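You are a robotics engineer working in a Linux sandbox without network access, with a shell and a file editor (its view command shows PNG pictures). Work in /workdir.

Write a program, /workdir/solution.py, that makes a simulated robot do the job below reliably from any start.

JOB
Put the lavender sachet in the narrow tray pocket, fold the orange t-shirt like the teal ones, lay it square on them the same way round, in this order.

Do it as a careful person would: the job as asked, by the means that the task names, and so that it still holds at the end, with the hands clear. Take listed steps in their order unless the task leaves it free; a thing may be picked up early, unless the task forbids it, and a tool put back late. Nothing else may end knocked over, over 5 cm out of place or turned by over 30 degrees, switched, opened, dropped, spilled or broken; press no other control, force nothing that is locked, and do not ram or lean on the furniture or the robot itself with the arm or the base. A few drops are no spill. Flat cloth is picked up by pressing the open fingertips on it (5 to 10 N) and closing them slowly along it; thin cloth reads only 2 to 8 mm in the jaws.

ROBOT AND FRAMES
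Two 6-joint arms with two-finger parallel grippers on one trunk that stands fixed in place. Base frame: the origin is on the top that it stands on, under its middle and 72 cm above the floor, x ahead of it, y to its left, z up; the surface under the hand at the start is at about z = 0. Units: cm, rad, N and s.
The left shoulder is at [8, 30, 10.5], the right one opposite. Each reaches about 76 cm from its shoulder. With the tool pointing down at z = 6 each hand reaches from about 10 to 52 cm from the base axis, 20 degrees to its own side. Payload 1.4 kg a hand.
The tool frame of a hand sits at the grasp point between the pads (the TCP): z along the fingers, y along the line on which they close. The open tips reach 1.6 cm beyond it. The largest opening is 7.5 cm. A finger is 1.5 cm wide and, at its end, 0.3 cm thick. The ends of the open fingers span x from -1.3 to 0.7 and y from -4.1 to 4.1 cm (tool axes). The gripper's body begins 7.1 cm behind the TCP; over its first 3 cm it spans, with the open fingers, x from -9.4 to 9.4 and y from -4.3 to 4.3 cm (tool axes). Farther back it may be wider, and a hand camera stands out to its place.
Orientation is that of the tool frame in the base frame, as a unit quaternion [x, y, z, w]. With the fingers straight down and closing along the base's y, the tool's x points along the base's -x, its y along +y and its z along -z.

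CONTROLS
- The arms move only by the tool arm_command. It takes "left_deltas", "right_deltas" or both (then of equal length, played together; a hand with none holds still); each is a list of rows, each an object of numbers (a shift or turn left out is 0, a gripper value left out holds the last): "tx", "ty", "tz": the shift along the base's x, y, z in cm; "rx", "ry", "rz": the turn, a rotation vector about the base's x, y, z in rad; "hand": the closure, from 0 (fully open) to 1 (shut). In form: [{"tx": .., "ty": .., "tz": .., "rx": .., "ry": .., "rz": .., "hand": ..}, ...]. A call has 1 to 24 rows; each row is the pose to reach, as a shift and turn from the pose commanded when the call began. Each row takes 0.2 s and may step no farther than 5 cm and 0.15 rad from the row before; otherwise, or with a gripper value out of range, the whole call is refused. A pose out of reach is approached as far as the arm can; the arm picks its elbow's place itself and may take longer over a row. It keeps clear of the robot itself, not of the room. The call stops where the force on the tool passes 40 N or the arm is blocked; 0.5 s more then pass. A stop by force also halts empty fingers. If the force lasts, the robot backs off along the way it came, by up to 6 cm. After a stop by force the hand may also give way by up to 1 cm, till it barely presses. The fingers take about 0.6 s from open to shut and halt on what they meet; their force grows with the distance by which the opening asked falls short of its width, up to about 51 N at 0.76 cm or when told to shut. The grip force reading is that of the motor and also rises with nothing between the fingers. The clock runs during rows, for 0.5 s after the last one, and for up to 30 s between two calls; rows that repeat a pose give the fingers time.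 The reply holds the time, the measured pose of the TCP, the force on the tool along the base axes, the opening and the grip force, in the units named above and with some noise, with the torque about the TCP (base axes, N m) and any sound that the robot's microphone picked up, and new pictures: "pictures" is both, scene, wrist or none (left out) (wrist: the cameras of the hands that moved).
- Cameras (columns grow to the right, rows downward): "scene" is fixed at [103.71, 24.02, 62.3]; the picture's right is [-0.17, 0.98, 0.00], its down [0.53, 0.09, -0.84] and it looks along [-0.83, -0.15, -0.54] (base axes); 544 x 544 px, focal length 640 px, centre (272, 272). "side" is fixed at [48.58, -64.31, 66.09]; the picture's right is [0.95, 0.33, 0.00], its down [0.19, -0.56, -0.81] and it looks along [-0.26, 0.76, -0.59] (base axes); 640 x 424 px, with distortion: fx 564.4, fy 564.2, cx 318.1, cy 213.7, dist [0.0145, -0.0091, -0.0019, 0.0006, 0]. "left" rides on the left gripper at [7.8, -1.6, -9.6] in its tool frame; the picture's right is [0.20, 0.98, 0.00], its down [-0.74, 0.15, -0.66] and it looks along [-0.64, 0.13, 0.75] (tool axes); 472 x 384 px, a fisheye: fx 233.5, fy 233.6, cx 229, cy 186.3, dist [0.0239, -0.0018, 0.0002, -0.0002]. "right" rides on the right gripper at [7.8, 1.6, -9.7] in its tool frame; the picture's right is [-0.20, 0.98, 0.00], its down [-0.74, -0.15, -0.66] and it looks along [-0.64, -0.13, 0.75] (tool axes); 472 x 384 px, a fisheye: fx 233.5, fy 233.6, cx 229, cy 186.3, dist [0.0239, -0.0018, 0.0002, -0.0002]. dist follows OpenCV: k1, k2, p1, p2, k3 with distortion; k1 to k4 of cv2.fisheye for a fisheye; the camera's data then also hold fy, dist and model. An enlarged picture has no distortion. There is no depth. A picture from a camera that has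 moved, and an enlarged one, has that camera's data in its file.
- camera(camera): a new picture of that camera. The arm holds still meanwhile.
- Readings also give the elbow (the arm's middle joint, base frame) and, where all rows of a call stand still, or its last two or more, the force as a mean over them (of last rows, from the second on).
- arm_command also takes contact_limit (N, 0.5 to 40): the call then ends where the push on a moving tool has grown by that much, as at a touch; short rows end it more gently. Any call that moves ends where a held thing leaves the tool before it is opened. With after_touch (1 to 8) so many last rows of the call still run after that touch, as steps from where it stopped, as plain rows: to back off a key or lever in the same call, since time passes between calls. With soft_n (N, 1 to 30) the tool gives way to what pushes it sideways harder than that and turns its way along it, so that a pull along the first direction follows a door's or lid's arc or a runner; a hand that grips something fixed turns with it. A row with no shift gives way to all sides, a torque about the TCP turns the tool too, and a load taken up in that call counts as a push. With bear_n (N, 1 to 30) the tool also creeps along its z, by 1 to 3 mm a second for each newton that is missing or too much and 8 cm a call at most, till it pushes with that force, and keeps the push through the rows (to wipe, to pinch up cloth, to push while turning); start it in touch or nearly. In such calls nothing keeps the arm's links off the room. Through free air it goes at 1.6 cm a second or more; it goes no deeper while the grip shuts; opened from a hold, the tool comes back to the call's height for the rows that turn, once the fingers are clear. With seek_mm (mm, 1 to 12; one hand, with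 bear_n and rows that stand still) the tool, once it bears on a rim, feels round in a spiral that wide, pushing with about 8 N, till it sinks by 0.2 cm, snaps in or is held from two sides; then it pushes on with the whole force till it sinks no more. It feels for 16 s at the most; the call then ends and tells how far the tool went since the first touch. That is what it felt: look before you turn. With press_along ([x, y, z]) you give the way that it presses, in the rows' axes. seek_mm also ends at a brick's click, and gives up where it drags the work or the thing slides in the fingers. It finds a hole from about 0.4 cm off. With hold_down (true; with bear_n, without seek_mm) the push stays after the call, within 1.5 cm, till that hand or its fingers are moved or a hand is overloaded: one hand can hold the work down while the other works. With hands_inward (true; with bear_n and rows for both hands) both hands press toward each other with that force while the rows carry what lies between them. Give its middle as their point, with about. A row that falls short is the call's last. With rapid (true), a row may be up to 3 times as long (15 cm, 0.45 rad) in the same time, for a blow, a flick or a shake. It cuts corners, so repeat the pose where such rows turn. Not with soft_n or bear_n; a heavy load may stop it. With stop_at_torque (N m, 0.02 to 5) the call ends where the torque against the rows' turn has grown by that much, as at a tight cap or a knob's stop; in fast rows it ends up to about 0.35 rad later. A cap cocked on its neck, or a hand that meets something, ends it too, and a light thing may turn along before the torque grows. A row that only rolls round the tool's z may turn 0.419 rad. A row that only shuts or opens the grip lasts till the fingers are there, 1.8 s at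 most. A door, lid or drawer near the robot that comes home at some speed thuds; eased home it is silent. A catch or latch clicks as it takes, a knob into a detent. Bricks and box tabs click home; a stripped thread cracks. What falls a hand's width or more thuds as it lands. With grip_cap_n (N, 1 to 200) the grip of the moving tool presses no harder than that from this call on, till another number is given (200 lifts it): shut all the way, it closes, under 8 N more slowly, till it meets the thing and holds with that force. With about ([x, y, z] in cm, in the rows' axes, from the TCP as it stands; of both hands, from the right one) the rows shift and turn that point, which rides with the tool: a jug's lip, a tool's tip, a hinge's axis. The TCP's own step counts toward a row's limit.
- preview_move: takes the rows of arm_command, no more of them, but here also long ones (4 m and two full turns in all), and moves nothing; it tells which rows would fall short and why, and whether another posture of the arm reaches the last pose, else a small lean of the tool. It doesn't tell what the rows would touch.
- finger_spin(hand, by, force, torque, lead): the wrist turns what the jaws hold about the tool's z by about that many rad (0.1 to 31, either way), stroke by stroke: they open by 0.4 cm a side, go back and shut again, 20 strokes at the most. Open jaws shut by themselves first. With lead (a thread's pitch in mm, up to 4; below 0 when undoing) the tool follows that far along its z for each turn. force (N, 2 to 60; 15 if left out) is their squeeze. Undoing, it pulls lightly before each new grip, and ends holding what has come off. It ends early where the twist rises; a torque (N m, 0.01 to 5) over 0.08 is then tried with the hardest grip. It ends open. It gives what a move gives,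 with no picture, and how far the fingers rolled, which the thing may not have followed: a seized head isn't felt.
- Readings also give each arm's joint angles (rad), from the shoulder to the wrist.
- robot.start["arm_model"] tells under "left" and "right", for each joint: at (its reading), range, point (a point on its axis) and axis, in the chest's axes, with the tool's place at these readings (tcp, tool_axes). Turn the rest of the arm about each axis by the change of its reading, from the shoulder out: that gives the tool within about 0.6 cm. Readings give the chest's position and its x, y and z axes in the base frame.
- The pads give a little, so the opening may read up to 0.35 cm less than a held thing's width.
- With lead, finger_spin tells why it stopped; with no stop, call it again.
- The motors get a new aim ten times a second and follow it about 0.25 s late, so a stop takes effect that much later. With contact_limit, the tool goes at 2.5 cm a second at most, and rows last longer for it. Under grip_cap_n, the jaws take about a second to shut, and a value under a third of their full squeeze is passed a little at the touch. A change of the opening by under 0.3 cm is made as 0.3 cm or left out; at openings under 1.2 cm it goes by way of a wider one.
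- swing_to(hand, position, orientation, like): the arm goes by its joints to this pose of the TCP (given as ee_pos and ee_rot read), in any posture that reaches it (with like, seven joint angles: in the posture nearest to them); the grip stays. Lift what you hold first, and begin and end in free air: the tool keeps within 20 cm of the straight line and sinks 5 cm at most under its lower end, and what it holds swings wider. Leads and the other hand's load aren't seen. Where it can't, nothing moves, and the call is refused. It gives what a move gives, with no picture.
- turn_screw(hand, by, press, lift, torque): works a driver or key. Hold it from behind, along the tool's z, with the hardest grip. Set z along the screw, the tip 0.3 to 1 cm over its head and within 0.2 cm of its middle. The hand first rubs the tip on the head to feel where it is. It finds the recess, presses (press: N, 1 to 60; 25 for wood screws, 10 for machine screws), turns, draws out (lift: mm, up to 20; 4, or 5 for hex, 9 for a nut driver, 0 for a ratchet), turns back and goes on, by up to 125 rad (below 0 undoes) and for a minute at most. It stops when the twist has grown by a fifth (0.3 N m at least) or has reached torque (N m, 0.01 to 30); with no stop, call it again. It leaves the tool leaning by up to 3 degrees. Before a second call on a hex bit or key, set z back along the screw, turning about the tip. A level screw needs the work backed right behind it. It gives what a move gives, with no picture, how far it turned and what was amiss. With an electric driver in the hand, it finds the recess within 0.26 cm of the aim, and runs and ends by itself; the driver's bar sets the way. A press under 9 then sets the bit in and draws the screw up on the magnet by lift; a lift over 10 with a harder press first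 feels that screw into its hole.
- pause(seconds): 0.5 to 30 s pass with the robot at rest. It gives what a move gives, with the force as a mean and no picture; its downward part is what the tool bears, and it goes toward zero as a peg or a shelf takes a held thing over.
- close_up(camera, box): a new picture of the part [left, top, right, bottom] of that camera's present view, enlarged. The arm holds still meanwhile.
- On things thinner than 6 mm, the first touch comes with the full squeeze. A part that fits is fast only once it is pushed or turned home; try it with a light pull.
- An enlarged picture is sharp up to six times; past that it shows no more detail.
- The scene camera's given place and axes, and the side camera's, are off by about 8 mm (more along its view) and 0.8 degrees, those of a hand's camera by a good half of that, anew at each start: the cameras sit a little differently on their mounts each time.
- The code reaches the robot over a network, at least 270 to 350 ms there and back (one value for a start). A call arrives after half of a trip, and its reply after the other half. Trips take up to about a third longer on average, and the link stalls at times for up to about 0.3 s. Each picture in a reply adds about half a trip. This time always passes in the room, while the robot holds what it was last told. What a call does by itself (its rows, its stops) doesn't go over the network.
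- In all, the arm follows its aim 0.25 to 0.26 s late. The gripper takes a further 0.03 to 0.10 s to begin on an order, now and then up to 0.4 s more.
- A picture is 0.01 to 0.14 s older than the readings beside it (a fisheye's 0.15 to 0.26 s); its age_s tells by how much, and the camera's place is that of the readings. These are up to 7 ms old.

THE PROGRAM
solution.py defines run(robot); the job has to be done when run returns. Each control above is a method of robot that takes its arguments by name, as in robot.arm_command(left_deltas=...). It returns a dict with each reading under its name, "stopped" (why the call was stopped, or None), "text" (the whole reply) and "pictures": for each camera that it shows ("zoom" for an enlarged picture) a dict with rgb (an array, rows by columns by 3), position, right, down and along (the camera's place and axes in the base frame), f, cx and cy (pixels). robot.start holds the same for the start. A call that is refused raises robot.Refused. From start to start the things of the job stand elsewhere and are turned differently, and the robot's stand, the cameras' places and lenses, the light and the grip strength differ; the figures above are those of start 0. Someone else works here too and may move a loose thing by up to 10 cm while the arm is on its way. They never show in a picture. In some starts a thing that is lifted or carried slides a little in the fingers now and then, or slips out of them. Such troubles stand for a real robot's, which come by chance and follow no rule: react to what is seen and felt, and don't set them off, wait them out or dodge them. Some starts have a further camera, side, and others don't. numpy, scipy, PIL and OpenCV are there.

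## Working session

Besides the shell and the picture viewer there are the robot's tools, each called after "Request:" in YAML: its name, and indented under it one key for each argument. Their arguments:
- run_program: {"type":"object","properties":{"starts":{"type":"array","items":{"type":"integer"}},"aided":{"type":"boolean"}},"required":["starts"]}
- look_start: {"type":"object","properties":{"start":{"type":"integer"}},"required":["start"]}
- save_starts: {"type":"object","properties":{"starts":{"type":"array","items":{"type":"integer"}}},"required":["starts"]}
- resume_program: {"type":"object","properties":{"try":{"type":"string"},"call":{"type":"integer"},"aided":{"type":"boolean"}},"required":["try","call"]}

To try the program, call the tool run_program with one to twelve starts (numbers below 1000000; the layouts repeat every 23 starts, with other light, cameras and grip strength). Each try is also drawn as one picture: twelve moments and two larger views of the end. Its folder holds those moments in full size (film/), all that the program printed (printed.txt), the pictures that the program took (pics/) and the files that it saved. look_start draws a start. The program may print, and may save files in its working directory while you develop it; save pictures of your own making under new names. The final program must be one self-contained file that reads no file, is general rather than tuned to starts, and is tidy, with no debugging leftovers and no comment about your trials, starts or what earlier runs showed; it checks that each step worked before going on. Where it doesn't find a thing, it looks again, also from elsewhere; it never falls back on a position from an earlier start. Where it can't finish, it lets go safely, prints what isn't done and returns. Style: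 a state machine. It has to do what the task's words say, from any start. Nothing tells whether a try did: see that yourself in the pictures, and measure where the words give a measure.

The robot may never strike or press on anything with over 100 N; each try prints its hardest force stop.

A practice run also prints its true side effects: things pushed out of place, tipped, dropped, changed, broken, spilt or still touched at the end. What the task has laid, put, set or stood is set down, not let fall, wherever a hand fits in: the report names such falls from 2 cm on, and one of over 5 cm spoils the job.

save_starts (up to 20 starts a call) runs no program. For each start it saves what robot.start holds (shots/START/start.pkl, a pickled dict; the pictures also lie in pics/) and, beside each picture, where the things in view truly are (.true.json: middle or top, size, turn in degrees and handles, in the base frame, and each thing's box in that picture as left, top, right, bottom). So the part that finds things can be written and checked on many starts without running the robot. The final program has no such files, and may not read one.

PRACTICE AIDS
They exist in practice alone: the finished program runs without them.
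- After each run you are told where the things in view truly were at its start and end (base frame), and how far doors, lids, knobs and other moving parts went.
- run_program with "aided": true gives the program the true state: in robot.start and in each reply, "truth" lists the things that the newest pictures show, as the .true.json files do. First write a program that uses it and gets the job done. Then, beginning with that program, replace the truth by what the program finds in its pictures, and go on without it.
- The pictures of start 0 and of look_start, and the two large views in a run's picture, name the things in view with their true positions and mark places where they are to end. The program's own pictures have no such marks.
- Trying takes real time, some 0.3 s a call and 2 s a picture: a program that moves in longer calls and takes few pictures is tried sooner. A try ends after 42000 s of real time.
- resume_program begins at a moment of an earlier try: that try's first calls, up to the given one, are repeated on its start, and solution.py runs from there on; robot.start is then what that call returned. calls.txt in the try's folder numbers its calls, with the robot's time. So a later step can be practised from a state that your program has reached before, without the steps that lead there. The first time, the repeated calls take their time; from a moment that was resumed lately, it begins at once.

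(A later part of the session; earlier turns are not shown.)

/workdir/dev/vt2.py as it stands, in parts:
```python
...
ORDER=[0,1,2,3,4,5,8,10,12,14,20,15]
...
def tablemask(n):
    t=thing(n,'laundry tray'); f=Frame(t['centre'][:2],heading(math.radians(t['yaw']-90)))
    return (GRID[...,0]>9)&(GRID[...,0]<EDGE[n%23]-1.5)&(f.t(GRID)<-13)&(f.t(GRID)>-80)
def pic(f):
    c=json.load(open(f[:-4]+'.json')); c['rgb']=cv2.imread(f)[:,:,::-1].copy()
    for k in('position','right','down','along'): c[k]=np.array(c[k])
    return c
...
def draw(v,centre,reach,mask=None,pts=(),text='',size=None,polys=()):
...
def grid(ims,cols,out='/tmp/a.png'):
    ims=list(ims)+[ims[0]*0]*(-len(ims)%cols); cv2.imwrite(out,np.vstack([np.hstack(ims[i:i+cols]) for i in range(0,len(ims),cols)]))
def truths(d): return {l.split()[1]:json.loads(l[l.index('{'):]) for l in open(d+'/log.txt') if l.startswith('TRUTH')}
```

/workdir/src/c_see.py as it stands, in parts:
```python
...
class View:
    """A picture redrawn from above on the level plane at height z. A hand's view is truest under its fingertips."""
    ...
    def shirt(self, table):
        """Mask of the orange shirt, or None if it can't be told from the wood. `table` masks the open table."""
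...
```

```bash
cd /workdir && cat dev/e012.py
```

```text
def run(robot):
    try: job(robot)
    except Trouble as e: log('TROUBLE', e); print('trouble', str(e)[:80])
    except Exception as e:
        import traceback; log('CRASH', traceback.format_exc()); print('crash', str(e)[:80])

ORDER = [0, 1, 2, 3, 4, 5, 8, 10, 12, 14, 20, 15]
def job(robot):
    A = Arms(robot); v = ORDER.index(start_no())
    relay = (0, 9, 12)[v % 3]; first = ('sleeve', 'hem')[v % 2]; half, grab = (('collar', 'fold'), ('hem', 'fold'), ('collar', 'open'))[(v + v // 3) % 3]; f = 9.3
    log('variant relay', relay, 'first', first, 'half', half, 'grab', grab)
    T = robot.start['truth']; get = lambda name, T=T: [t for t in T if t['name'] == name][0]
    tray = get('laundry tray'); po = get('narrow tray pocket')
    pile = max((t for t in T if 'teal' in t['name']), key=lambda t: t['centre'][2])
    pu = heading(math.radians(pile['yaw'] - 90)); pa = np.array([-pu[1], pu[0]]); pc = np.array(pile['centre'][:2])
    A.space.blocks = [(np.array(tray['centre'][:2]), pu, 33.6, 24, 2.4), (pc, pu, 22.9, 18.9, 4.8)]
    yc = float(np.clip(tray['centre'][1] - 12 - 23.5, -17, 3))
    def shirt(tag):
        if type(robot).__name__ == 'Mock': return robot.shirt(tag, yc, half)
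        t = [t for t in A.last['truth'] if 'orange' in t['name']][0]; log('TRUTH', tag, A.last['time_s'], json.dumps(t)); return t
    def zoom(tag):
        s = shirt(tag); p = A.last['pictures']['scene']
        c = np.array(s['corners'] + s['own_corners']) - p['position']; zz = c @ p['along']
        u = p['cx'] + p['f'] * (c @ p['right']) / zz; w = p['cy'] + p['f'] * (c @ p['down']) / zz
        robot.close_up(camera='scene', box=[int(max(0, u.min() - 35)), int(max(0, w.min() - 35)), int(min(543, u.max() + 35)), int(min(543, w.max() + 35))])
        return s
    def go(*steps, **k):
        try: A.move(*steps, **k)
        except Trouble as e:
            if 'left the tool' not in str(e): raise
            log('SLIP?'); 
            if not k.pop('pinching', False): raise
    L = lambda *a, **k: {'left': to(*a, **k)}
    def both(x, w, z, R=None, **k): return {h: to([x, yc + SIDE[h] * w / 2, z], tool(azimuth(h, [x, yc + SIDE[h] * w / 2])) if R is None else R[h], **k) for h in HANDS}
    def park(h): p = [27, yc + SIDE[h] * 24, 19]; return to(p, tool(azimuth(h, p) * 0.3))
    def pinch(spec, opening=4.0, bite=3.3, tilt=0.0, top=7, pictures=None):
        """spec: hand -> (edge point, inward direction)"""
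        mid = {h: e + (bite - opening / 2) * n for h, (e, n) in spec.items()}
        R = {}
        for h in spec:
            o = OTHER[h]; other = None if o in spec and o not in R else spheres(o, *((at(mid[o], 0), R[o]) if o in spec else A.aim[o]))
            R[h] = A.space.grasp(h, mid[h], angle(spec[h][1]), tilt, other=other)
        for h in spec: log('pinch', h, np.round(mid[h], 1), 'closing', round(math.degrees(angle(spec[h][1]))), 'got', round(math.degrees(angle(R[h][:, 1]))), 'z', R[h][:, 2].round(2))
        go({h: to(at(mid[h], top), R[h], opening) for h in spec}, pictures='wrist')
        for attempt in range(2):
            hands = [h for h in spec if attempt == 0 or A.width(h) < 0.08]
            if not hands: break
            if attempt: log('EMPTY', hands)
            keys = [(1.6, opening, 4)] * attempt + [(1.9 + (opening > 4.9) * 2, opening, 1), (-0.7, opening, 3), (-0.8, opening, 1), (-1.1 - 0.4 * attempt, 0, 5), (-0.9, 0, 2)]
            try: A.move(*[{h: to(at(mid[h], z), R[h], j, n) for h in hands} for z, j, n in keys], pictures=pictures)
            except Trouble as e:
                log('pinch stop', e); A.move({h: to(at(mid[h], -0.8), R[h], 0, 3) for h in hands})
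        return mid, R
    def let_go(on, tag, wipe=2.5, jaws=2.8, look=True):
        ps = {h: A.aim[h][0] for h in on}; d = {h: at(on[h], 0) for h in on}
        ks = [{h: to(ps[h] + min(wipe, 1.0) * d[h] + [0, 0, 0.1], None, jaws, 3) for h in on}, {h: to(ps[h] + wipe * d[h] + [0, 0, 0.3], None, None, 2) for h in on}, {h: to(ps[h] + (wipe + 0.7) * d[h] + [0, 0, 7], None, None, 2) for h in on}]
        ks.append({h: park(h) for h in on})
        go(*ks, pictures='both')
        return zoom(tag) if look else shirt(tag)
    def arc(ends, height, endz, R, n=6, stride=3.0):
        st = {h: A.aim[h][0][:2] for h in ends}; R0 = {h: A.aim[h][1] for h in ends}; ks = []
        for k in range(1, n + 1):
            t = k * math.pi / n
            ks.append({h: to(at(st[h] + (ends[h] - st[h]) * (1 - math.cos(t)) / 2, 0.2 + (endz - 0.2) * k / n + height * math.sin(t)), turn(turn_between(R0[h], R[h]) * k / n) @ R0[h]) for h in ends})
        go(*ks, stride=stride)
    # sachet
    sa = get('lavender sachet')
    for attempt in range(3):
        go(L(at(sa['centre'], 8.5), tool(math.radians(sa['yaw']) - math.pi), 7.5), pictures='both')
        sa = get('lavender sachet', A.last['truth']); xy = sa['centre'][:2]
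        go(L(at(xy, 5.4), tool(math.radians(sa['yaw']) - math.pi)), L(at(xy, 0.6), rows=3), L()); go(L(jaws=0), grip_cap_n=12)
        if A.width('left') > 3: break
        go(L(at(xy, 9), None, 7.5), {'left': park('left')}, pictures='both'); sa = get('lavender sachet', A.last['truth'])
    go(L(at(xy, 6.4)), L(at(po['top'], 5.9), tool(math.radians(po['yaw']) - math.pi)), L(at(po['top'], 4.4), rows=2), L(at(po['top'], 1.3), rows=4), L())
    go(L(jaws=4.9), L(at(po['top'], 8.5), rows=3), {'left': park('left')}, grip_cap_n=200, pictures='scene')
    # sleeves
    s = shirt('start'); c = np.array(s['centre']); oc = np.array(s['own_corners']); d = unit(c[:2] - oc[2, :2])
    go({'right': to([25, min(-30, yc - 33), 19], tool(-0.3))})
    mid, R = pinch({'left': (oc[2, :2], d)}, bite=3.5, top=11.5)
    go(L(at(mid['left'], 4.5), rows=2), L([32, yc + 10, 16.5], tool(-0.6)), L([33, yc + 15, 28.5], tool(-0.5)), pictures='scene')
    s = zoom('one'); c = np.array(s['centre']); oc = np.array(s['own_corners']); d = unit(c[:2] - oc[3, :2])
    mid, R = pinch({'right': (oc[3, :2], d)}, bite=3.4)
    go({'right': to(at(mid['right'], 4.5), rows=2)}, both(28, 34, 30.5), both(24, 41, 38.5), pictures='scene'); shirt('hang')
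    go(both(30, 41, 27.5), both(43, 41, 12.5), both(55, 41, 2.0))
    s = let_go({h: np.zeros(2) for h in HANDS}, 'spread')
    # hem
    oc = np.array(s['own_corners']); hem = {'left': oc[1, :2], 'right': oc[0, :2]}
    a = unit(hem['left'] - hem['right']); u = np.array([a[1], -a[0]])
    n = {h: unit(0.5 * u - SIDE[h] * a) for h in HANDS}
    mid, R = pinch({h: (hem[h] + 0.7 * u, n[h]) for h in HANDS})
    w = 26.5; xh = max(16.0, 6 + math.sqrt(max(0, 14 ** 2 - max(0, yc - w / 2 + 30) ** 2)))
    Rend = {h: A.space.grasp(h, [xh, yc + SIDE[h] * w / 2], math.pi / 2 - SIDE[h] * 0.2, z=2) for h in HANDS}
    go({h: to(at(mid[h] + 2 * u, 5.5), rows=2) for h in HANDS}, both(42, w, 28.5), both(53, w, 45), both(54, w, 45, rows=2),
       both(xh + 35, w, 38), both(xh + 18, w, 17.5), both(xh + 6, w, 5.5, Rend), both(xh, w, 1.4, Rend))
    s = let_go({h: np.zeros(2) for h in HANDS}, 'flat')
    def frame(s):
        oc = np.array(s['own_corners'])[:, :2]; m = (oc[0] + oc[1]) / 2; nk = np.array(s['neck'][:2]); u = unit(nk - m)
        return m, nk, u, np.array([-u[1], u[0]]), oc
    m, nk, u, a, oc = frame(s)
    if relay:
        n = {h: -unit(u + SIDE[h] * 0.42 * a) for h in HANDS}
        mid, R = pinch({h: (nk + SIDE[h] * relay * a - (4.0 + 0.5 * (relay - 12)) * u, n[h]) for h in HANDS}, opening=3.5, bite=2.8, tilt=0.45 if relay < 10 else 0.25)
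        key = lambda back, z, **k: {h: to(at(mid[h] - back * u + SIDE[h] * 0.3 * a, z), R[h], **k) for h in HANDS}
        go(key(2, 4, rows=2), key(19, 24), key(19, 25, rows=3), pictures='scene'); shirt('shoulderhang')
        go(key(10, 13), key(3, 5), key(-0.5, 1.3), stride=3.5)
        s = let_go({h: u for h in HANDS}, 'relaid', wipe=1.0); m, nk, u, a, oc = frame(s)
    # side folds
    def side_fold(h, edge, lateral, bite, opening, endz, tag):
        inw = -SIDE[h] * a; mid, R = pinch({h: (edge, inw)}, opening=opening, bite=bite)
        end = mid[h] + inw * ((mid[h] - m) @ a * SIDE[h] - (2 * f - (lateral - bite)))
        arc({h: end}, max(3.2, 0.36 * np.linalg.norm(end - mid[h])), endz, {h: lean(R[h], angle(-inw), 0.45)})
        return let_go({h: inw}, tag + h)
    for part in (first, 'hem' if first == 'sleeve' else 'sleeve'):
        for h in HANDS:
            oc = np.array(s['own_corners'])[:, :2]; sg = SIDE[h]
            if part == 'sleeve':
                tip = oc[2 if sg > 0 else 3]; t = sg * (tip - m) @ a; lat = t - 1.5 if t > 20.5 else max(t + 1.0, min(19.5, t + 3.3)); log('sleeve', h, 'tip', round(t, 1), 'edge', round(lat, 1))
                s = side_fold(h, nk - 13.5 * u + sg * lat * a, lat, 2.8, 3.6, 1.7, 'sleeve')
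            else:
                c = oc[1 if sg > 0 else 0]; t = sg * (c - m) @ a; log('hem corner', h, round(t, 1))
                if t > f + 0.7: s = side_fold(h, c + 3.5 * u, 15.3, 2.5, 3.2, 1.2, 'hem')
    # half fold
    nk = np.array(s['neck'][:2]); g = 7.4; length = 42.0
    if half == 'collar': n = {h: -unit(u + SIDE[h] * 0.42 * a) for h in HANDS}; e = nk - 1.6 * u; bite = 4.0; end = nk - (length - (0.4 if grab == 'fold' else 2.6)) * u; way = -u
    else: n = {h: unit(u + SIDE[h] * 0.42 * a) for h in HANDS}; e = m - 0.5 * u; bite = 3.5; end = nk - (length - 33.3) * u; way = u
    mid, R = pinch({h: (e + SIDE[h] * (g + (0.8 if half == 'collar' else -0.6)) * a, n[h]) for h in HANDS}, opening=bite + 0.8, bite=bite, tilt=0.5)
    ends = {h: mid[h] + u * ((end - mid[h]) @ u) for h in HANDS}
    arc(ends, 0.3 * np.linalg.norm(ends['left'] - mid['left']), 3.0, R, 8, 3.5)
    s = let_go({h: way for h in HANDS}, 'half')
    # transfer
    q = np.array(s['corners'])[:, :2]; log('packet lateral', np.round((q - m) @ a, 1), 'along', np.round((q - m) @ u, 1))
    if grab == 'fold': al = np.sort((q - m) @ -way)[2:]; e = m - way * (al.mean() + al.max()) / 2; inw = way; bite = 4.2
    else: e = m - 0.3 * u; inw = u; bite = 4.0
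    n = {h: unit(u + SIDE[h] * 0.42 * a) * np.sign(inw @ u) for h in HANDS}
    mid, R = pinch({h: (e + SIDE[h] * (g - 0.6 * (inw @ u)) * a, n[h]) for h in HANDS}, opening=5.4, bite=bite, tilt=0.52, top=8, pictures='both')
    span = np.linalg.norm(mid['left'] - mid['right']); R2 = {h: turn([0, 0, angle(pu) - angle(u)]) @ R[h] for h in HANDS}
    centre = (mid['left'] + mid['right']) / 2; top = 4.8
    lay, hang = (pu, 19.5) if grab == 'fold' else (-pu, 16.5); land = pc - 11.5 * lay
    def over(p, z, axis, R, **k): return {h: to(at(p + SIDE[h] * span / 2 * axis, z), R[h], **k) for h in HANDS}
    def on_pile(d, z, **k):
        p = land + d * lay
        while np.linalg.norm(p + span / 2 * pa - BASE['left']) < max(12.0, 5.8 + 0.33 * (top + z)): p = p + 0.25 * pu
        az = azimuth('left', p + span / 2 * pa); R2['left'] = tool(max(-0.9, az - 1.3), 0.4, -0.9) if az > 0.2 else R2['left']
        return over(p, top + z, pa, dict(R2), **k)
    up = centre + inw * (7 if grab == 'fold' else 14)
    go(over(centre + inw * 1.0, 5, a, R, rows=3), over((centre + 2 * up) / 3, 15, a, R), over(up, top + hang + 2.5, a, R), over((up + land) / 2 + (4 * pu if grab == 'fold' else 0), top + hang + 2.5, pa, R2), on_pile(-0.5, hang + 2), on_pile(-0.5, hang + 2, rows=4), stride=3.2, pictures='scene'); zoom('carry')
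    go(on_pile(0, hang), on_pile(6.5, hang - 6.5), on_pile(hang - 4.5, 5.5), on_pile(hang - 0.3, 2.4), stride=2.2, pictures='scene')
    ps = {h: A.aim[h] for h in HANDS}; d = at(lay, 0)
    go({h: to(ps[h][0] + 1.0 * d + [0, 0, 0.3], None, 3.5, 3) for h in HANDS}, {h: to(ps[h][0] + 2 * d + [0, 0, 1.0], rows=2) for h in HANDS},
       {h: to(ps[h][0] + 1.5 * d + [0, 0, 6] + [0, SIDE[h] * 2, 0]) for h in HANDS}, {'left': to([24, pc[1] + 14, 22], tool(0.3)), 'right': to([30, pc[1] - 30, 20], tool(0.6))}, pictures='both')
    s = zoom('end'); log('PILE', json.dumps([t for t in A.last['truth'] if 'teal' in t['name']]))
```

```bash
cd /workdir && cat dev/mock1.py && cat dev/vt2.py && sed -n 1,60p dev/arms.py && cat dev/feas.py && cat sheet.py && ls runs/013_start0 runs/013_start0/pics | head -80
```

```text
"""Kinematic stand-in: checks row limits, reach and clearance; shirt truth is scripted."""
import sys,pickle,json,os,time,numpy as np
from scipy.spatial.transform import Rotation as Rot
sys.path[:0]=['/workdir']
import solution as S
class Mock:
    class Refused(Exception): pass
    def __init__(s,n):
        s.start=pickle.load(open(f'/workdir/shots/{n}/start.pkl','rb')); s.start['truth']=json.load(open(f'/workdir/shots/{n}/pics/000_scene.true.json'))['things']
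        s.t=0; s.cmd={h:(np.array(s.start[h+'_ee_pos']),Rot.from_quat(s.start[h+'_ee_rot'])) for h in S.HANDS}; s.tag=''; s.notes={}; s.q={}
    def arm_command(s,pictures=None,**k):
        r={'stopped':None,'text':'','pictures':s.start['pictures'],'truth':s.start['truth']}; old=dict(s.cmd); n=max(len(k.get(h+'_deltas',[])) for h in old); assert n<=24
        for i in range(n):
            tips={}
            for h in old:
                if h+'_deltas' in k:
                    w=k[h+'_deltas'][i]; p=old[h][0]+[w['tx'],w['ty'],w['tz']]; R=Rot.from_rotvec([w['rx'],w['ry'],w['rz']])*old[h][1]
                    assert np.linalg.norm(p-s.cmd[h][0])<=5 and (R*s.cmd[h][1].inv()).magnitude()<=.15; s.cmd[h]=(p,R)
                M=s.cmd[h][1].as_matrix(); tips[h]=(s.cmd[h][0]+1.6*M[:,2],M); q,ok=S.joints(h,*tips[h])
                if not ok: s.notes[s.tag+' reach '+h[0]]=tips[h][0].round(0).tolist()
                if h in s.q and abs(q-s.q[h]).max()>.45: s.notes[s.tag+' jump '+h[0]]=round(abs(q-s.q[h]).max(),2)
                s.q[h]=q
            g=S.gap_between_arms(tips['left'],tips['right'])
            if g<1.5: s.notes[s.tag+' gap']=min(round(float(g),1),s.notes.get(s.tag+' gap',9))
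        for h in old: r.update({h+'_ee_pos':s.cmd[h][0].round(2).tolist(),h+'_ee_rot':s.cmd[h][1].as_quat(),h+'_force':[0,0,0],h+'_grip_width':4.0})
        s.t+=n*.2+.9; r['time_s']=s.t; return r
    def close_up(s,**k): s.t+=.55
    def shirt(s,tag,yc,half):
        s.tag=tag; t=dict([t for t in s.start['truth'] if 'orange' in t['name']][0]); x=max(16.0,6+np.sqrt(max(0,14**2-max(0,yc+16.75)**2)))-1.5
        if tag=='one': t.update(own_corners=[[0,0,0]]*3+[[25,yc-2,0]],centre=[33,yc+8,5])
        elif tag=='spread': t.update(own_corners=[[30,yc-15,0],[30,yc+15,0],[50,20,0],[50,-20,0]])
        elif tag!='start':
            x0,L=(x,42) if tag!='half' else (x-5,22.5) if half=='collar' else (x+19.3,23)
            t.update(own_corners=[[x,yc-15.5,0],[x,yc+15.5,0],[x+31,yc+22,0],[x+31,yc-22,0]],neck=[x+42,yc,0],corners=[[x0,yc-9,0],[x0,yc+9,0],[x0+L,yc+9,0],[x0+L,yc-9,0]])
        return t
if __name__=='__main__':
    os.chdir('/tmp')
    for n in ([int(a) for a in sys.argv[1:]] or S.ORDER):
        S.start_no=lambda:n; m=Mock(n); t=time.time(); S.run(m); print(n,'sim',round(m.t),'cpu',round(time.time()-t,1),m.tag,m.notes)
"""helpers for offline vision tests (src version)"""
import sys,glob,json,re,time,pickle,os
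for f in ('a_kin','b_arms','c_see'): exec(open(f'/workdir/src/{f}.py').read())
EDGE={0:62,1:62,2:62,3:62,4:62,5:67,6:62,7:62,8:62,9:60,10:67,11:62,12:62,13:59,14:62,15:54.5,16:67,17:62,18:59,19:62,20:62,21:62,22:62}
ORDER=[0,1,2,3,4,5,8,10,12,14,20,15]
def things(n): return json.load(open(f'/workdir/shots/{n%23}/pics/000_scene.true.json'))['things']
def thing(n,name): return max((t for t in things(n) if name in t['name']),key=lambda t:t.get('centre',[0,0,0])[2])
def tablemask(n):
    t=thing(n,'laundry tray'); f=Frame(t['centre'][:2],heading(math.radians(t['yaw']-90)))
    return (GRID[...,0]>9)&(GRID[...,0]<EDGE[n%23]-1.5)&(f.t(GRID)<-13)&(f.t(GRID)>-80)
def pic(f):
    c=json.load(open(f[:-4]+'.json')); c['rgb']=cv2.imread(f)[:,:,::-1].copy()
    for k in('position','right','down','along'): c[k]=np.array(c[k])
    return c
def tip(c,h):
    s=SIDE[h]; C=np.array([[.2*s,.98,0],[-.74,.15*s,-.66],[-.64,.13*s,.75]]); R=np.array([c['right'],c['down'],c['along']]).T@C
    U,_,V=np.linalg.svd(R); R=U@V
    return c['position']+R@[-7.8,1.6*s,11.25],R
_m={}
def handview(n,f,z):
    h='left' if 'left' in os.path.basename(f) else 'right'; c=pic(f); p,R=tip(c,h); d=os.path.dirname(f)
    if (d,h) not in _m:
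        c0=pic(f'{d}/000_{h}.png'); e=mount_error(c0,*tip(c0,h),7.5); _m[d,h]=np.zeros(3) if e is None else e
    c['position']=c['position']+R@_m[d,h]; return View(c,z,p)
def draw(v,centre,reach,mask=None,pts=(),text='',size=None,polys=()):
    im=(np.clip(v.rgb,0,1)*255).astype(np.uint8)[:,:,::-1].copy(); im[~v.seen]//=3
    px=lambda p:tuple(int(round(x)) for x in ((np.asarray(p)[:2]-CORNER)*SCALE)[::-1])
    if mask is not None: cv2.drawContours(im,cv2.findContours(mask.astype(np.uint8),cv2.RETR_LIST,cv2.CHAIN_APPROX_NONE)[0],-1,(255,0,0),1)
    for P,col in polys: cv2.polylines(im,[np.array([px(p) for p in P])],True,col,1)
    for p,col in pts:
        if p is not None: cv2.circle(im,px(p),2,col,-1)
    r=int(reach*SCALE); c=px(centre); im=cv2.copyMakeBorder(im,300,300,300,300,0)[c[1]+300-r:c[1]+300+r,c[0]+300-r:c[0]+300+r][::-1,::-1].copy()
    if size: im=cv2.resize(im,(size,size),interpolation=cv2.INTER_AREA if size<2*r else cv2.INTER_LINEAR)
    cv2.putText(im,text,(2,11),0,.4,(0,0,0),3); cv2.putText(im,text,(2,11),0,.4,(255,255,255),1); return im
def rect(f,size): return [f.point(a*size[0]/2,b*size[1]/2) for a,b in((1,1),(1,-1),(-1,-1),(-1,1))]
def grid(ims,cols,out='/tmp/a.png'):
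    ims=list(ims)+[ims[0]*0]*(-len(ims)%cols); cv2.imwrite(out,np.vstack([np.hstack(ims[i:i+cols]) for i in range(0,len(ims),cols)]))
def truths(d): return {l.split()[1]:json.loads(l[l.index('{'):]) for l in open(d+'/log.txt') if l.startswith('TRUTH')}

_log = None
def log(*a):
    global _log
    if _log is None: _log = open('log.txt', 'w')
    print(*a, file=_log, flush=True)
def start_no(): return int(os.getcwd().split('start')[-1].split('_')[0])

def to(p=None, R=None, jaws=None, rows=1): return p, R, jaws, rows

class Arms:
    def __init__(self, robot):
        self.robot, self.last, self.space = robot, dict(robot.start), Space()
        self.aim = {h: self.pose(h) for h in HANDS}
        self.jaws = {h: 7.5 for h in HANDS}
    def pose(self, h):
        R = Rot.from_quat(self.last[h + '_ee_rot']).as_matrix()
        return np.array(self.last[h + '_ee_pos'], float) + TIP * R[:, 2], R
    def width(self, h): return self.last[h + '_grip_width']
    def settle(self, poses, margin):
        """Makes rows of poses feasible; the arm that reaches less far gives way to the other."""
        order = sorted(poses, key=lambda h: -np.linalg.norm(poses[h][0][-1, :2] - BASE[h]))
        second = OTHER[order[0]]
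        other = spheres(second, *poses.get(second, self.aim[second]))
        if second in poses: other[:, 5:, 2] = 1000.0
        for h in order:
            ps, Rs = poses[h]
            for i in np.nonzero(~self.space.allows(h, ps, Rs, margin, other))[0]:
                Rs[i] = self.space.fit(h, ps[i], Rs[i], margin, other[i] if other.ndim == 3 else other)
            other = spheres(h, ps, Rs)
    def plan(self, steps, stride):
        hands = [h for h in HANDS if any(h in s for s in steps)]
        rows = {h: [(*self.aim[h], self.jaws[h])] for h in hands}
        for step in steps:
            start = {h: rows[h][-1] for h in hands}
            goal = {h: [a if b is None else b for a, b in zip((*start[h], 1), step.get(h, to()))] for h in hands}
            ends = {h: (np.array([goal[h][0]], float), np.array([goal[h][1]])) for h in hands}
            self.settle(ends, 0.02)
            shift = {h: ends[h][0][0] - start[h][0] for h in hands}
            spin = {h: turn_between(start[h][1], ends[h][1][0]) for h in hands}
            n = max(math.ceil(max(goal[h][3], np.linalg.norm(shift[h]) / stride, np.linalg.norm(spin[h]) / 0.14)) for h in hands)
            f = np.arange(1, n + 1)[:, None] / n
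            line = {h: (start[h][0] + f * shift[h], Rot.from_rotvec(f * spin[h]).as_matrix() @ start[h][1]) for h in hands}
            self.settle(line, 0.0)
            for h in hands: rows[h] += zip(*line[h], start[h][2] + f[:, 0] * (goal[h][2] - start[h][2]))
        out = {h: [] for h in hands}
        for i in range(1, len(rows[hands[0]])):
            turns = {h: turn_between(rows[h][i - 1][1], rows[h][i][1]) for h in hands}
            n = max(math.ceil(np.linalg.norm(v) / 0.148) for v in turns.values()) or 1
            for h in hands:
                (p0, R0, j0), (p1, _, j1) = rows[h][i - 1], rows[h][i]
                out[h] += [(p0 + (p1 - p0) * k / n, turn(turns[h] * k / n) @ R0, j0 + (j1 - j0) * k / n) for k in range(1, n + 1)]
        return out
    def clearance(self, rows):
        poses = [tuple(np.array([r[k] for r in rows[h]]) for k in (0, 1)) if h in rows else self.aim[h] for h in HANDS]
        return gap_between_arms(*poses)
    def send(self, rows, **options):
        args = {}
        for h, poses in rows.items():
            p0, R0 = self.aim[h]
import sys,json; sys.path.insert(0,'/workdir/dev')
from kin import *
EDGE={0:62,1:62,2:62,3:62,4:62,5:67,6:62,7:62,8:62,9:60,10:67,11:62,12:62,13:59,14:62,15:54.5,16:67,17:62,18:59,19:62,20:62,21:62,22:62}
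def layout(n):
    T=json.load(open(f'/workdir/shots/{n}/pics/000_scene.true.json'))['things']
    tray=[x for x in T if x['name']=='laundry tray'][0]; pile=max((t for t in T if 'teal' in t['name']), key=lambda t: t['centre'][2])
    pu=heading(math.radians(pile['yaw']-90)); S=Space(); pc=np.array(pile['centre'][:2])
    S.blocks=[(np.array(tray['centre'][:2]),pu,33.6,24,2.4),(pc,pu,22.9,18.9,4.8)]
    return S,pc,pu,float(np.clip(tray['centre'][1]-33,-17,3)),min(22,EDGE[n]-41.5)
def opts(S,h,p,yaws,tilts=np.arange(-.2,.81,.1)):
    Y,T=(v.ravel() for v in np.meshgrid(np.radians(yaws),tilts)); R=Rot.from_euler('ZY',np.c_[Y,-T]).as_matrix()@DOWN
    ok=S.allows(h,p-[0,0,1.1],R,.03)&S.allows(h,p+[0,0,3],R,.03); return np.degrees(Y[ok]).round(),T[ok],R[ok]
def pair(S,pl,pr,yl,yr):
    a=opts(S,'left',pl,yl); b=opts(S,'right',pr,yr)
    if not len(a[0]) or not len(b[0]): return '  no '+('L' if not len(a[0]) else 'R')+' '*9
    g=gap(spheres('left',pl,a[2])[:,None],spheres('right',pr,b[2])[None],LINK>=0,LINK>=0)
    c=np.minimum(g,3.5)-.5*abs(a[1])[:,None]-.5*abs(b[1]); i,j=np.unravel_index(c.argmax(),g.shape)
    return f'{g[i,j]:4.1f} {a[1][i]:4.1f} {b[1][j]:4.1f} '
if __name__=='__main__':
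  print('side folds: Lopt1 | Ropt1 (end,diag) | Ropt2')
  for n in range(23):
    S,pc,pu,yc,xh=layout(n); P=lambda s,y,z=0:np.array([xh+s,yc+y,z])
    print(f'{n:2d} yc{yc:5.1f} xh{xh:5.1f} |',pair(S,P(30,17.5),P(1,13.8),[0,-10,10],[65]),'|',pair(S,P(1,-13.8),P(30,-17.5),[-90],[0,10,-10]),pair(S,P(1,-13.8),P(30,-17.5),[-65],[0,10,-10]),pair(S,P(1,-13.8),P(30,-17.5),[-45],[0,10,-10]),'|',pair(S,P(30,-17.5),P(1,-13.8),[-45,-35],[-45,-20,0,20]))
  for name in ('pick','place'):
    print(name); combos=[(0,0),(0,90),(45,90),(45,115),(-70,90),(-90,90),(0,65)]; print(' '*3,*[f'{str(c):15s}' for c in combos])
    for n in range(23):
        S,pc,pu,yc,xh=layout(n); pa=np.array([-pu[1],pu[0]]); d=math.degrees(angle(pu)) if name=='place' else 0
        P=(lambda s,y:np.array([xh+s,yc+y,0])) if name=='pick' else (lambda s,y:at(pc+(s-10.3)*pu+y*pa,7))
        pos=lambda a,sg:P(3.5,8*sg) if a==0 else P(2,7*sg)
        print(f'{n:2d} ',*[pair(S,pos(l,1),pos(r,-1),[l+d],[r+d]) for l,r in combos])
import sys,glob,json,numpy as np,cv2
# sheet.py out cell kind run starts... : one row per start
out,cell,kind,run=sys.argv[1],int(sys.argv[2]),sys.argv[3],sys.argv[4]
rows=[]
for n in sys.argv[5:]:
    fs=sorted(glob.glob(f'runs/{run}_start{n}/pics/*_{kind}.png')); ims=[]
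    for f in fs:
        im=cv2.imread(f); s=min(cell/im.shape[1],cell*.8/im.shape[0]); im=cv2.resize(im,None,fx=s,fy=s,interpolation=cv2.INTER_AREA)
        c=np.zeros((int(cell*.8)+1,cell,3),np.uint8); c[:im.shape[0],:im.shape[1]]=im[:c.shape[0],:cell]
        cv2.putText(c,n+':'+f.split('/')[-1][:3],(2,12),0,.45,(0,0,0),3); cv2.putText(c,n+':'+f.split('/')[-1][:3],(2,12),0,.45,(255,255,255),1); ims.append(c)
    rows.append(ims)
m=max(map(len,rows)); z=np.zeros((int(cell*.8)+1,cell,3),np.uint8)
cv2.imwrite(out,np.vstack([np.hstack(r+[z]*(m-len(r))) for r in rows]))
runs/013_start0:
calls.txt
film
film.png
log.txt
pics
printed.txt
solution.py

runs/013_start0/pics:
000_left.json
000_left.png
000_right.json
000_right.png
000_scene.json
000_scene.png
000_side.json
000_side.png
001_left.json
001_left.png
001_scene.json
001_scene.png
006_scene.json
006_scene.png
008_left.json
008_left.png
011_scene.json
011_scene.png
012_zoom.json
012_zoom.png
013_right.json
013_right.png
016_scene.json
016_scene.png
018_left.json
018_left.png
018_right.json
018_right.png
018_scene.json
018_scene.png
019_zoom.json
019_zoom.png
020_left.json
020_left.png
020_right.json
020_right.png
026_left.json
026_left.png
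026_right.json
026_right.png
026_scene.json
026_scene.png
027_zoom.json
027_zoom.png
028_left.json
028_left.png
032_left.json
032_left.png
032_scene.json
032_scene.png
033_zoom.json
033_zoom.png
034_right.json
034_right.png
040_right.json
040_right.png
040_scene.json
040_scene.png
041_zoom.json
041_zoom.png
042_left.json
042_left.png
042_right.json
042_right.png
```

View /workdir/start0/pics/000_scene.png

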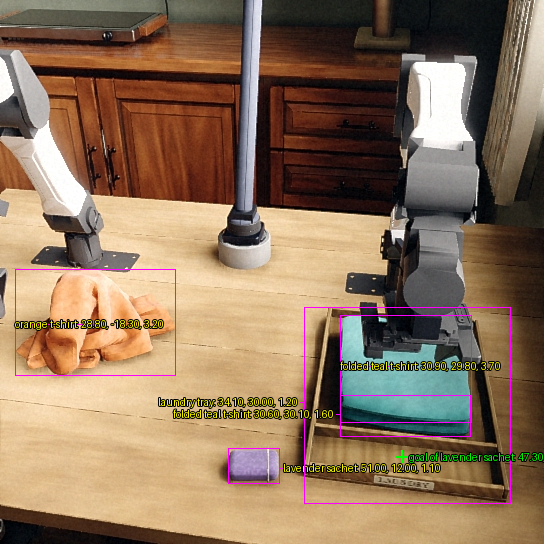

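```bash
cd /workdir && python sheet.py /tmp/a.png 165 zoom 013 0 1 2 3 4 5 8 10 12 14 20 15 && cat runs/013_start0/log.txt | cut -c1-260 | head -70
```

```text
variant relay 0 first sleeve half collar grab fold
[2.9 real 9] n11 gap27.2 l cmd[51.  12.   8.5] at[50.8 12.4  9. ] Fz-4.8 w7.5 
[5.1 real 5] n5 gap27.2 l cmd[51.  12.   0.6] at[51.3 12.   1.6] Fz1.7 w7.5 
[8.6 real 9] n1 gap27.8 l cmd[51.  12.   0.6] at[51.2 12.1  1.1] Fz1.3 w4.16 
[12.2 real 12] n13 gap27.2 l cmd[47.3 30.2  1.3] at[47.3 30.1  1.9] Fz2.1 w4.16 
[16.3 real 12] n15 gap37.6 l cmd[27.  18.5 19. ] at[27.3 18.4 18.9] Fz3.2 w4.85 
TRUTH start 16.3 {"name": "orange t-shirt", "centre": [28.8, -18.3, 3.2], "corners": [[19.5, -12.7, 0.2], [34.7, -29.0, 0.3], [38.2, -24.5, 0.4], [25.4, -6.0, 0.8]], "top_z": 11.1, "own_corners": [[36.7, -18.8, 0.1], [29.4, -18.7, 0.1], [25.1, -7.9, 0.1], [33.
[18.4 real 5] n5 gap38.7 r cmd[ 25.  -38.5  19. ] at[ 25.7 -38.5  18.8] Fz3.6 w7.5 
pinch left [25.6 -9.3] closing -70 got 110 z [ 0.  0. -1.]
[20.7 real 7] n7 gap16.3 l cmd[25.6 -9.3 11.5] at[25.7 -8.7 11.6] Fz-6.3 w4.09 
[25.6 real 129] n14 gap13.8 l cmd[25.6 -9.3 -0.9] at[25.8 -9.9  0.6] Fz5.5 w0.32 
[28.9 real 109] n12 gap13.8 l cmd[33.   9.5 28.5] at[33.1  9.2 27.9] Fz0.0 w0.3 
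TRUTH one 28.9 {"name": "orange t-shirt", "centre": [31.8, 3.1, 9.7], "corners": [[19.7, -8.7, 0.2], [35.3, -8.2, 1.4], [35.9, 11.6, 11.2], [27.9, 11.5, 3.8]], "top_z": 30.2, "own_corners": [[33.9, -8.7, 0.2], [30.0, 11.6, 2.0], [34.6, 9.9, 28.2], [19.8, -7.6,
pinch right [20.8 -6.7] closing 42 got -138 z [ 0.  0. -1.]
[34.8 real 99] n19 gap7.3 r cmd[20.8 -6.7  7. ] at[20.7 -7.   7. ] Fz-1.0 w3.91 
[39.1 real 121] n13 gap9.0 r cmd[20.8 -6.7 -0.9] at[21.6 -6.   0.4] Fz8.9 w0.25 
[44.5 real 195] n20 gap7.0 l cmd[24.  15.  38.5] at[24.2 14.7 38.1] Fz0.7 w0.3 r cmd[ 24.  -26.   38.5] at[ 24.1 -25.3  38.3] Fz-2.6 w0.23 
TRUTH hang 44.5 {"name": "orange t-shirt", "centre": [23.9, -3.9, 29.0], "corners": [[21.1, 14.8, 38.2], [21.9, -26.0, 36.1], [25.0, -24.9, 39.0], [25.1, 15.5, 37.5]], "top_z": 41.3, "own_corners": [[26.5, -13.6, 7.0], [25.7, 0.0, 16.1], [25.4, 14.6, 39.4], [2
[48.2 real 115] n13 gap28.2 l cmd[55. 15.  2.] at[54.3 15.1  2. ] Fz-2.1 w0.3 r cmd[ 55. -26.   2.] at[ 54.9 -25.3   2.3] Fz-2.7 w0.23 
[58.4 real 251] n14 gap29.2 l cmd[27.  18.5 19. ] at[27.4 18.4 18.8] Fz3.2 w2.78 r cmd[ 27.  -29.5  19. ] at[ 27.1 -29.4  18.9] Fz3.8 w2.76 
TRUTH spread 58.4 {"name": "orange t-shirt", "centre": [47.3, -3.2, 1.0], "corners": [[30.8, 6.4, 0.9], [27.0, -13.5, 1.3], [55.6, -26.6, 2.2], [56.9, 17.4, 1.1]], "top_z": 3.7, "own_corners": [[27.2, -13.3, 0.2], [35.4, 0.2, 1.3], [55.6, 16.4, 0.1], [55.0, -2
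pinch left [35.9 -1.5] closing -95 got 85 z [ 0.  0. -1.]
pinch right [ 28.9 -13. ] closing 32 got 46 z [ 0.  0. -1.]
[62.1 real 9] n6 gap1.7 l cmd[35.9 -1.5  7. ] at[36.2 -1.2  7.2] Fz-0.9 w4.09 r cmd[ 28.9 -13.    7. ] at[ 29.1 -13.2   7.5] Fz1.5 w4.03 
[67.0 real 117] n13 gap1.6 l cmd[35.9 -1.5 -0.9] at[36.1 -1.7  0.5] Fz3.4 w0.32 r cmd[ 28.9 -13.   -0.9] at[ 29.9 -12.1   0.2] Fz6.8 w0.3 
[72.9 real 168] n24 gap1.7 l cmd[43.7  7.8 29.2] at[44.3  2.  30.2] Fz6.2 w0.3 r cmd[ 43.7 -18.8  29.2] at[ 43.4 -13.   29.8] Fz5.5 w0.3 
[75.8 real 70] n10 gap6.2 l cmd[16.   7.8  1.4] at[18.5  1.2  2.6] Fz0.1 w0.3 r cmd[ 16.  -18.8   1.4] at[ 17.2 -13.8   2.3] Fz0.9 w0.3 
[80.3 real 70] n11 gap6.2 l cmd[27.  18.5 19. ] at[26.9 18.3 19.2] Fz-4.5 w2.81 r cmd[ 27.  -29.5  19. ] at[ 26.9 -29.3  18.7] Fz-2.7 w2.76 
TRUTH flat 80.3 {"name": "orange t-shirt", "centre": [33.5, -1.7, 1.7], "corners": [[16.7, -5.2, 1.9], [15.7, -20.0, 0.2], [43.9, -11.2, 1.0], [46.8, 9.0, 0.6]], "top_z": 5.8, "own_corners": [[15.7, -20.0, 0.2], [27.2, -1.8, 0.2], [45.5, 9.0, 0.1], [42.6, -8.0
sleeve left tip 9.4 edge 12.7
pinch left [26.   3.6] closing -68 got 112 z [ 0.  0. -1.]
[83.9 real 6] n5 gap21.4 l cmd[26.   3.6  7. ] at[25.7  4.2  6.8] Fz-1.6 w3.7 
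[88.7 real 96] n13 gap22.1 l cmd[26.   3.6 -0.9] at[26.8  2.4  0.4] Fz4.8 w0.37 
[91.0 real 61] n6 gap15.6 l cmd[27.1  0.8  1.7] at[27.1  1.   2.1] Fz-0.6 w0.37 
[94.3 real 64] n12 gap13.6 l cmd[27.  18.5 19. ] at[27.4 18.2 19.3] Fz-0.1 w2.83 
TRUTH sleeveleft 94.3 {"name": "orange t-shirt", "centre": [33.7, -2.6, 1.7], "corners": [[17.0, -5.5, 1.9], [15.8, -20.4, 0.2], [44.0, -11.3, 0.9], [46.5, 9.1, 0.6]], "top_z": 5.7, "own_corners": [[15.8, -20.4, 0.2], [27.9, -3.8, 0.2], [45.3, 9.0, 0.1], [42.6
sleeve right tip 5.3 edge 8.6
pinch right [ 33.2 -14.3] closing 112 got 112 z [ 0.  0. -1.]
[97.2 real 5] n5 gap20.8 r cmd[ 33.2 -14.3   7. ] at[ 32.8 -14.7   7. ] Fz-2.9 w3.45 
[101.3 real 9] n13 gap20.7 r cmd[ 33.2 -14.3  -0.9] at[ 33.5 -14.2   0. ] Fz5.9 w0.0 
EMPTY ['right']
[105.4 real 53] n16 gap20.8 r cmd[ 33.2 -14.3  -0.9] at[ 33.5 -14.2  -0. ] Fz5.0 w0.0 
[107.5 real 6] n6 gap18.4 r cmd[ 35.2 -19.2   1.7] at[ 35.3 -19.2   2.1] Fz2.1 w0.0 
[110.9 real 12] n12 gap14.9 r cmd[ 27.  -29.5  19. ] at[ 27.1 -29.4  18.7] Fz-3.4 w2.81 
TRUTH sleeveright 110.9 {"name": "orange t-shirt", "centre": [33.7, -2.6, 1.7], "corners": [[17.0, -5.5, 1.9], [15.8, -20.4, 0.2], [44.0, -11.3, 0.9], [46.5, 9.1, 0.6]], "top_z": 5.7, "own_corners": [[15.8, -20.4, 0.2], [27.9, -3.8, 0.2], [45.3, 9.0, 0.1], [42
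hem corner left 4.2
hem corner right 6.7
pinch left [37.3  3.7] closing -135 got 45 z [ 0.37 -0.38 -0.85]
pinch right [ 43.  -10.4] closing 179 got 179 z [ 0.01  0.53 -0.85]
[115.2 real 12] n12 gap6.4 l cmd[37.3  3.7  7. ] at[37.3  3.8  7.7] Fz2.0 w4.83 r cmd[ 43.  -10.4   7. ] at[ 43.1 -10.7   7.2] Fz-2.3 w4.81 
CRASH Traceback (most recent call last):
  File "solution.py", line 216, in run
    try: job(robot)
         ~~~^^^^^^^
  File "solution.py", line 340, in job
    mid, R = pinch({h: (e + SIDE[h] * (g + (0.8 if half == 'collar' else -0.6)) * a, n[h]) for h in HANDS}, opening=bite + 0.8, bite=bite, tilt=0.5)
             ~~~~~^^^^^^^^^^^^^^^^^^^^^^^^^^^^^^^^^^^^^^^^^^^^^^^^^^^^^^^^^^^^^^^^^^^^^^^^^^^^^^^^^^^^^^^^^^^^^^^^^^^^^^^^^^^^^^^^^^^^^^^^^^^^^^^^^^
  File "solution.py", line 264, in pinch
    try: A.move(*[{h: to(at(mid[h], z), R[h], j, n) for h in hands} for z, j, n in keys], pictures=pictures)
         ~~~~~~^^^^^^^^^^^^^^^^^^^^^^^^^^^^^^^^^^^^^^^^^^^^^^^^^^^^^^^^^^^^^^^^^^^^^^^^^^^^^^^^^^^^^^^^^^^^^
  File "solution.py", line 212, in move
    if self.send({h: rows[h][i:i + 24] for h in rows}, **options, **more):
       ~~~~~~~~~^^^^^^^^^^^^^^^^^^^^^^^^^^^^^^^^^^^^^^^^^^^^^^^^^^^^^^^^^
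  File "solution.py", line 197, in send
    r = self.robot.arm_command(**args, **options)
           ~~~~~~~~~~~~^^
```

View /tmp/a.png

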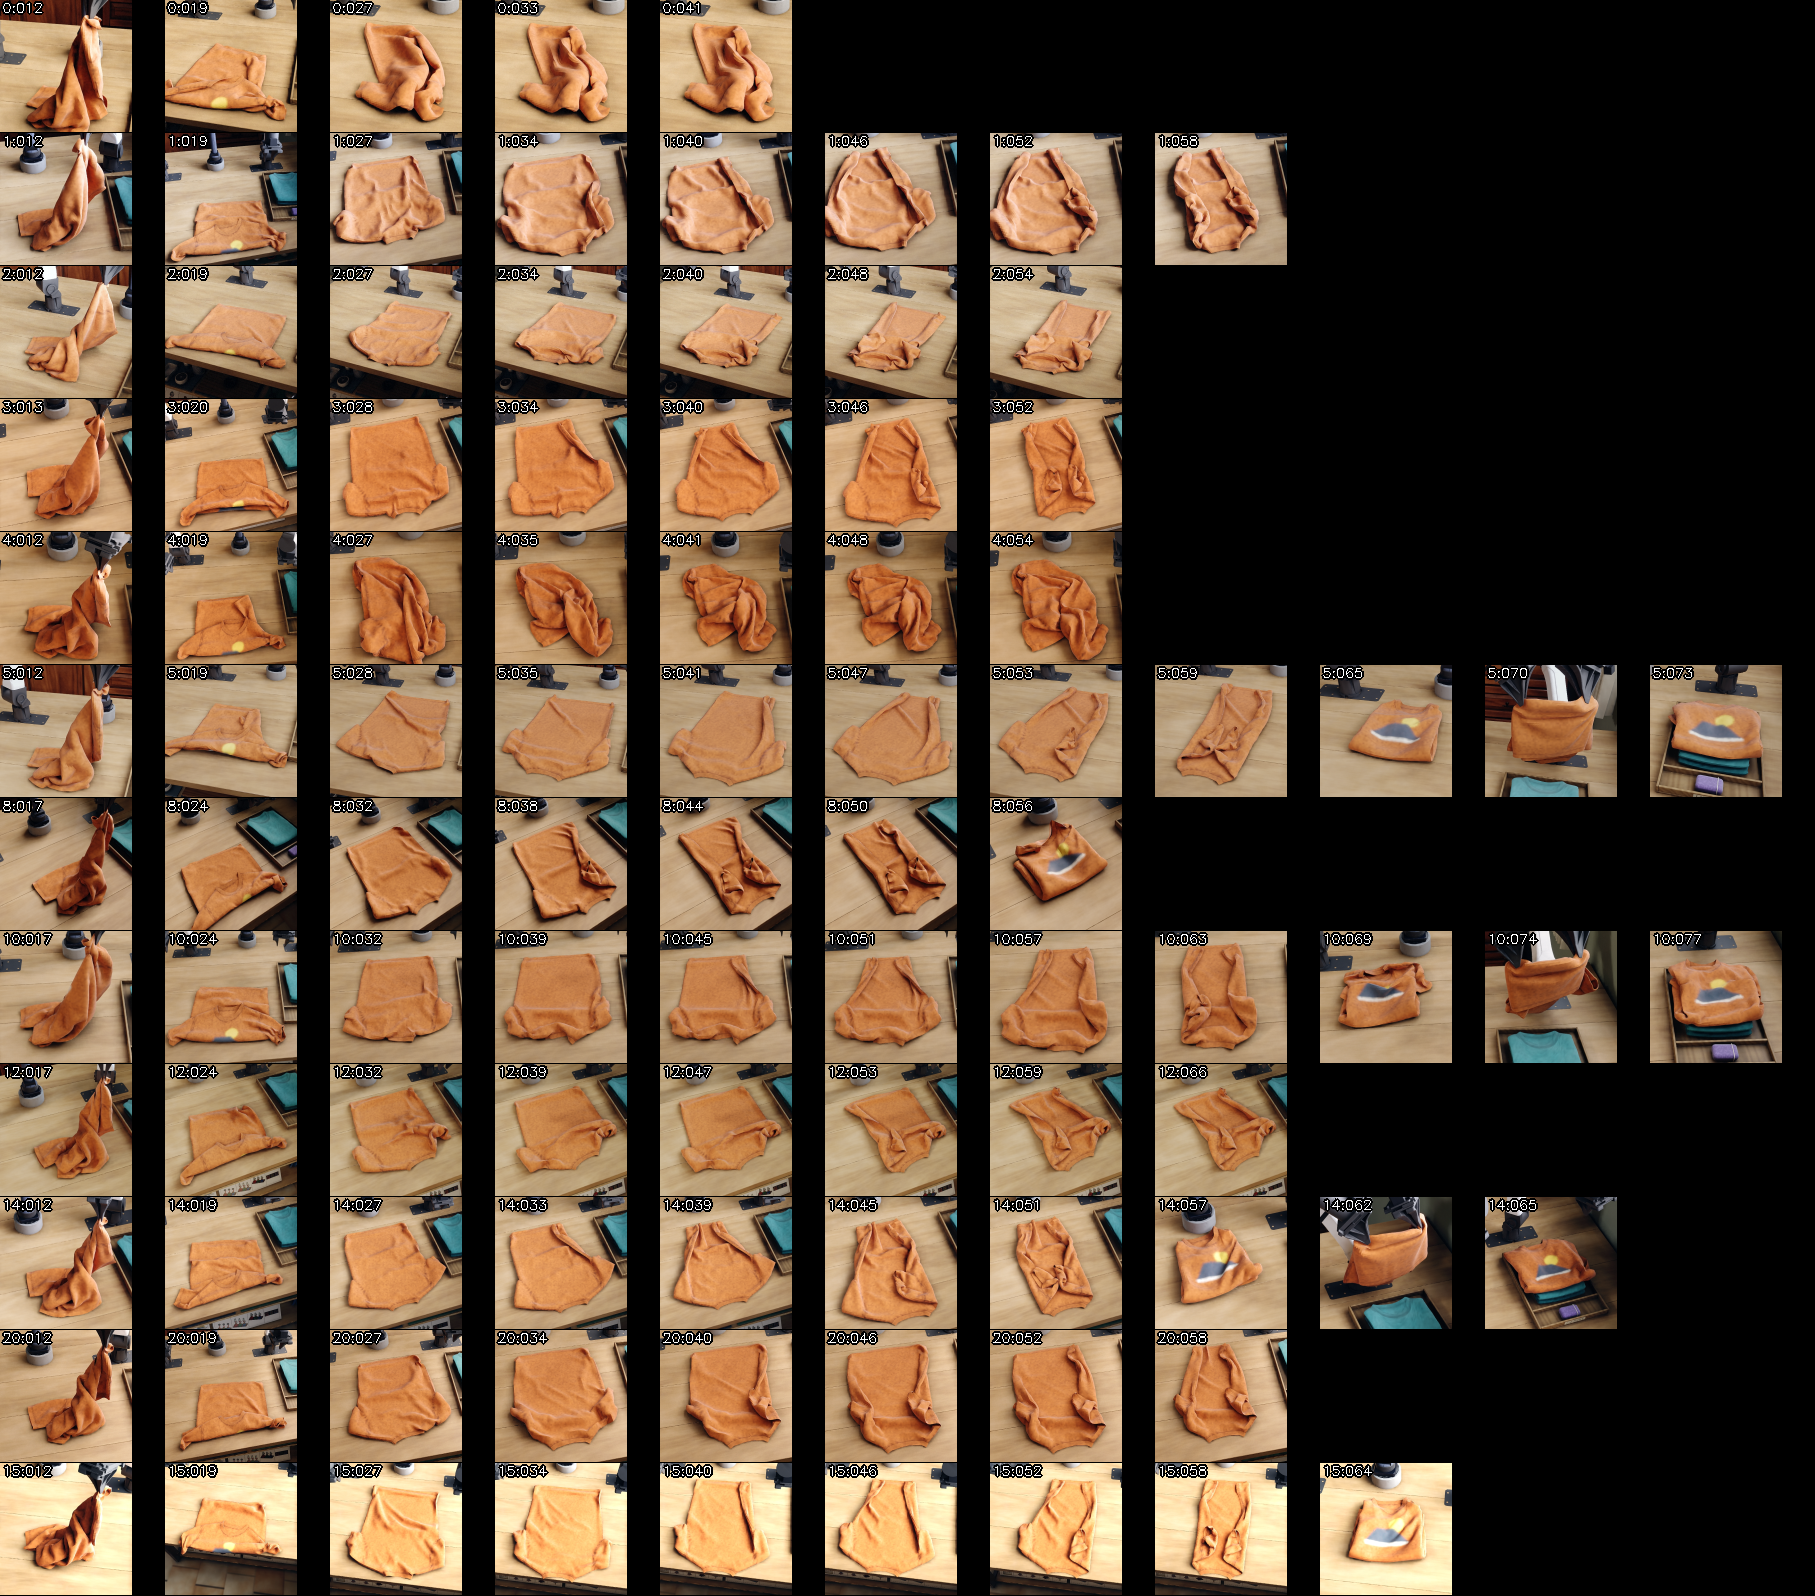

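```bash
cd /workdir && cat > /tmp/t1.py <<'E'
exec(open('/workdir/dev/vt2.py').read())
ims=[]
for n in ORDER:
    d=f'runs/013_start{n}'; T=truths(d); zs=sorted(glob.glob(d+'/pics/*_zoom.png')); tm=tablemask(n)
    sc=lambda k: f"{d}/pics/{int(os.path.basename(zs[k])[:3])-1:03d}_scene.png"
    for k,tag in ((0,'one'),(1,'spread'),(2,'flat')):
        v=View(pic(sc(k)),0.3); m=v.shirt(tm); t=T[tag]
        pts=[(p,(0,0,255)) for p in t['own_corners']]+[(t['neck'],(0,255,0))]
        ims.append(draw(v,np.array([38,t['centre'][1]-(8 if k==0 else 0)]),29,m,pts,f'{n} {tag}',size=290))
grid(ims,6)
E
python /tmp/t1.py
```

```text
(no output)
```

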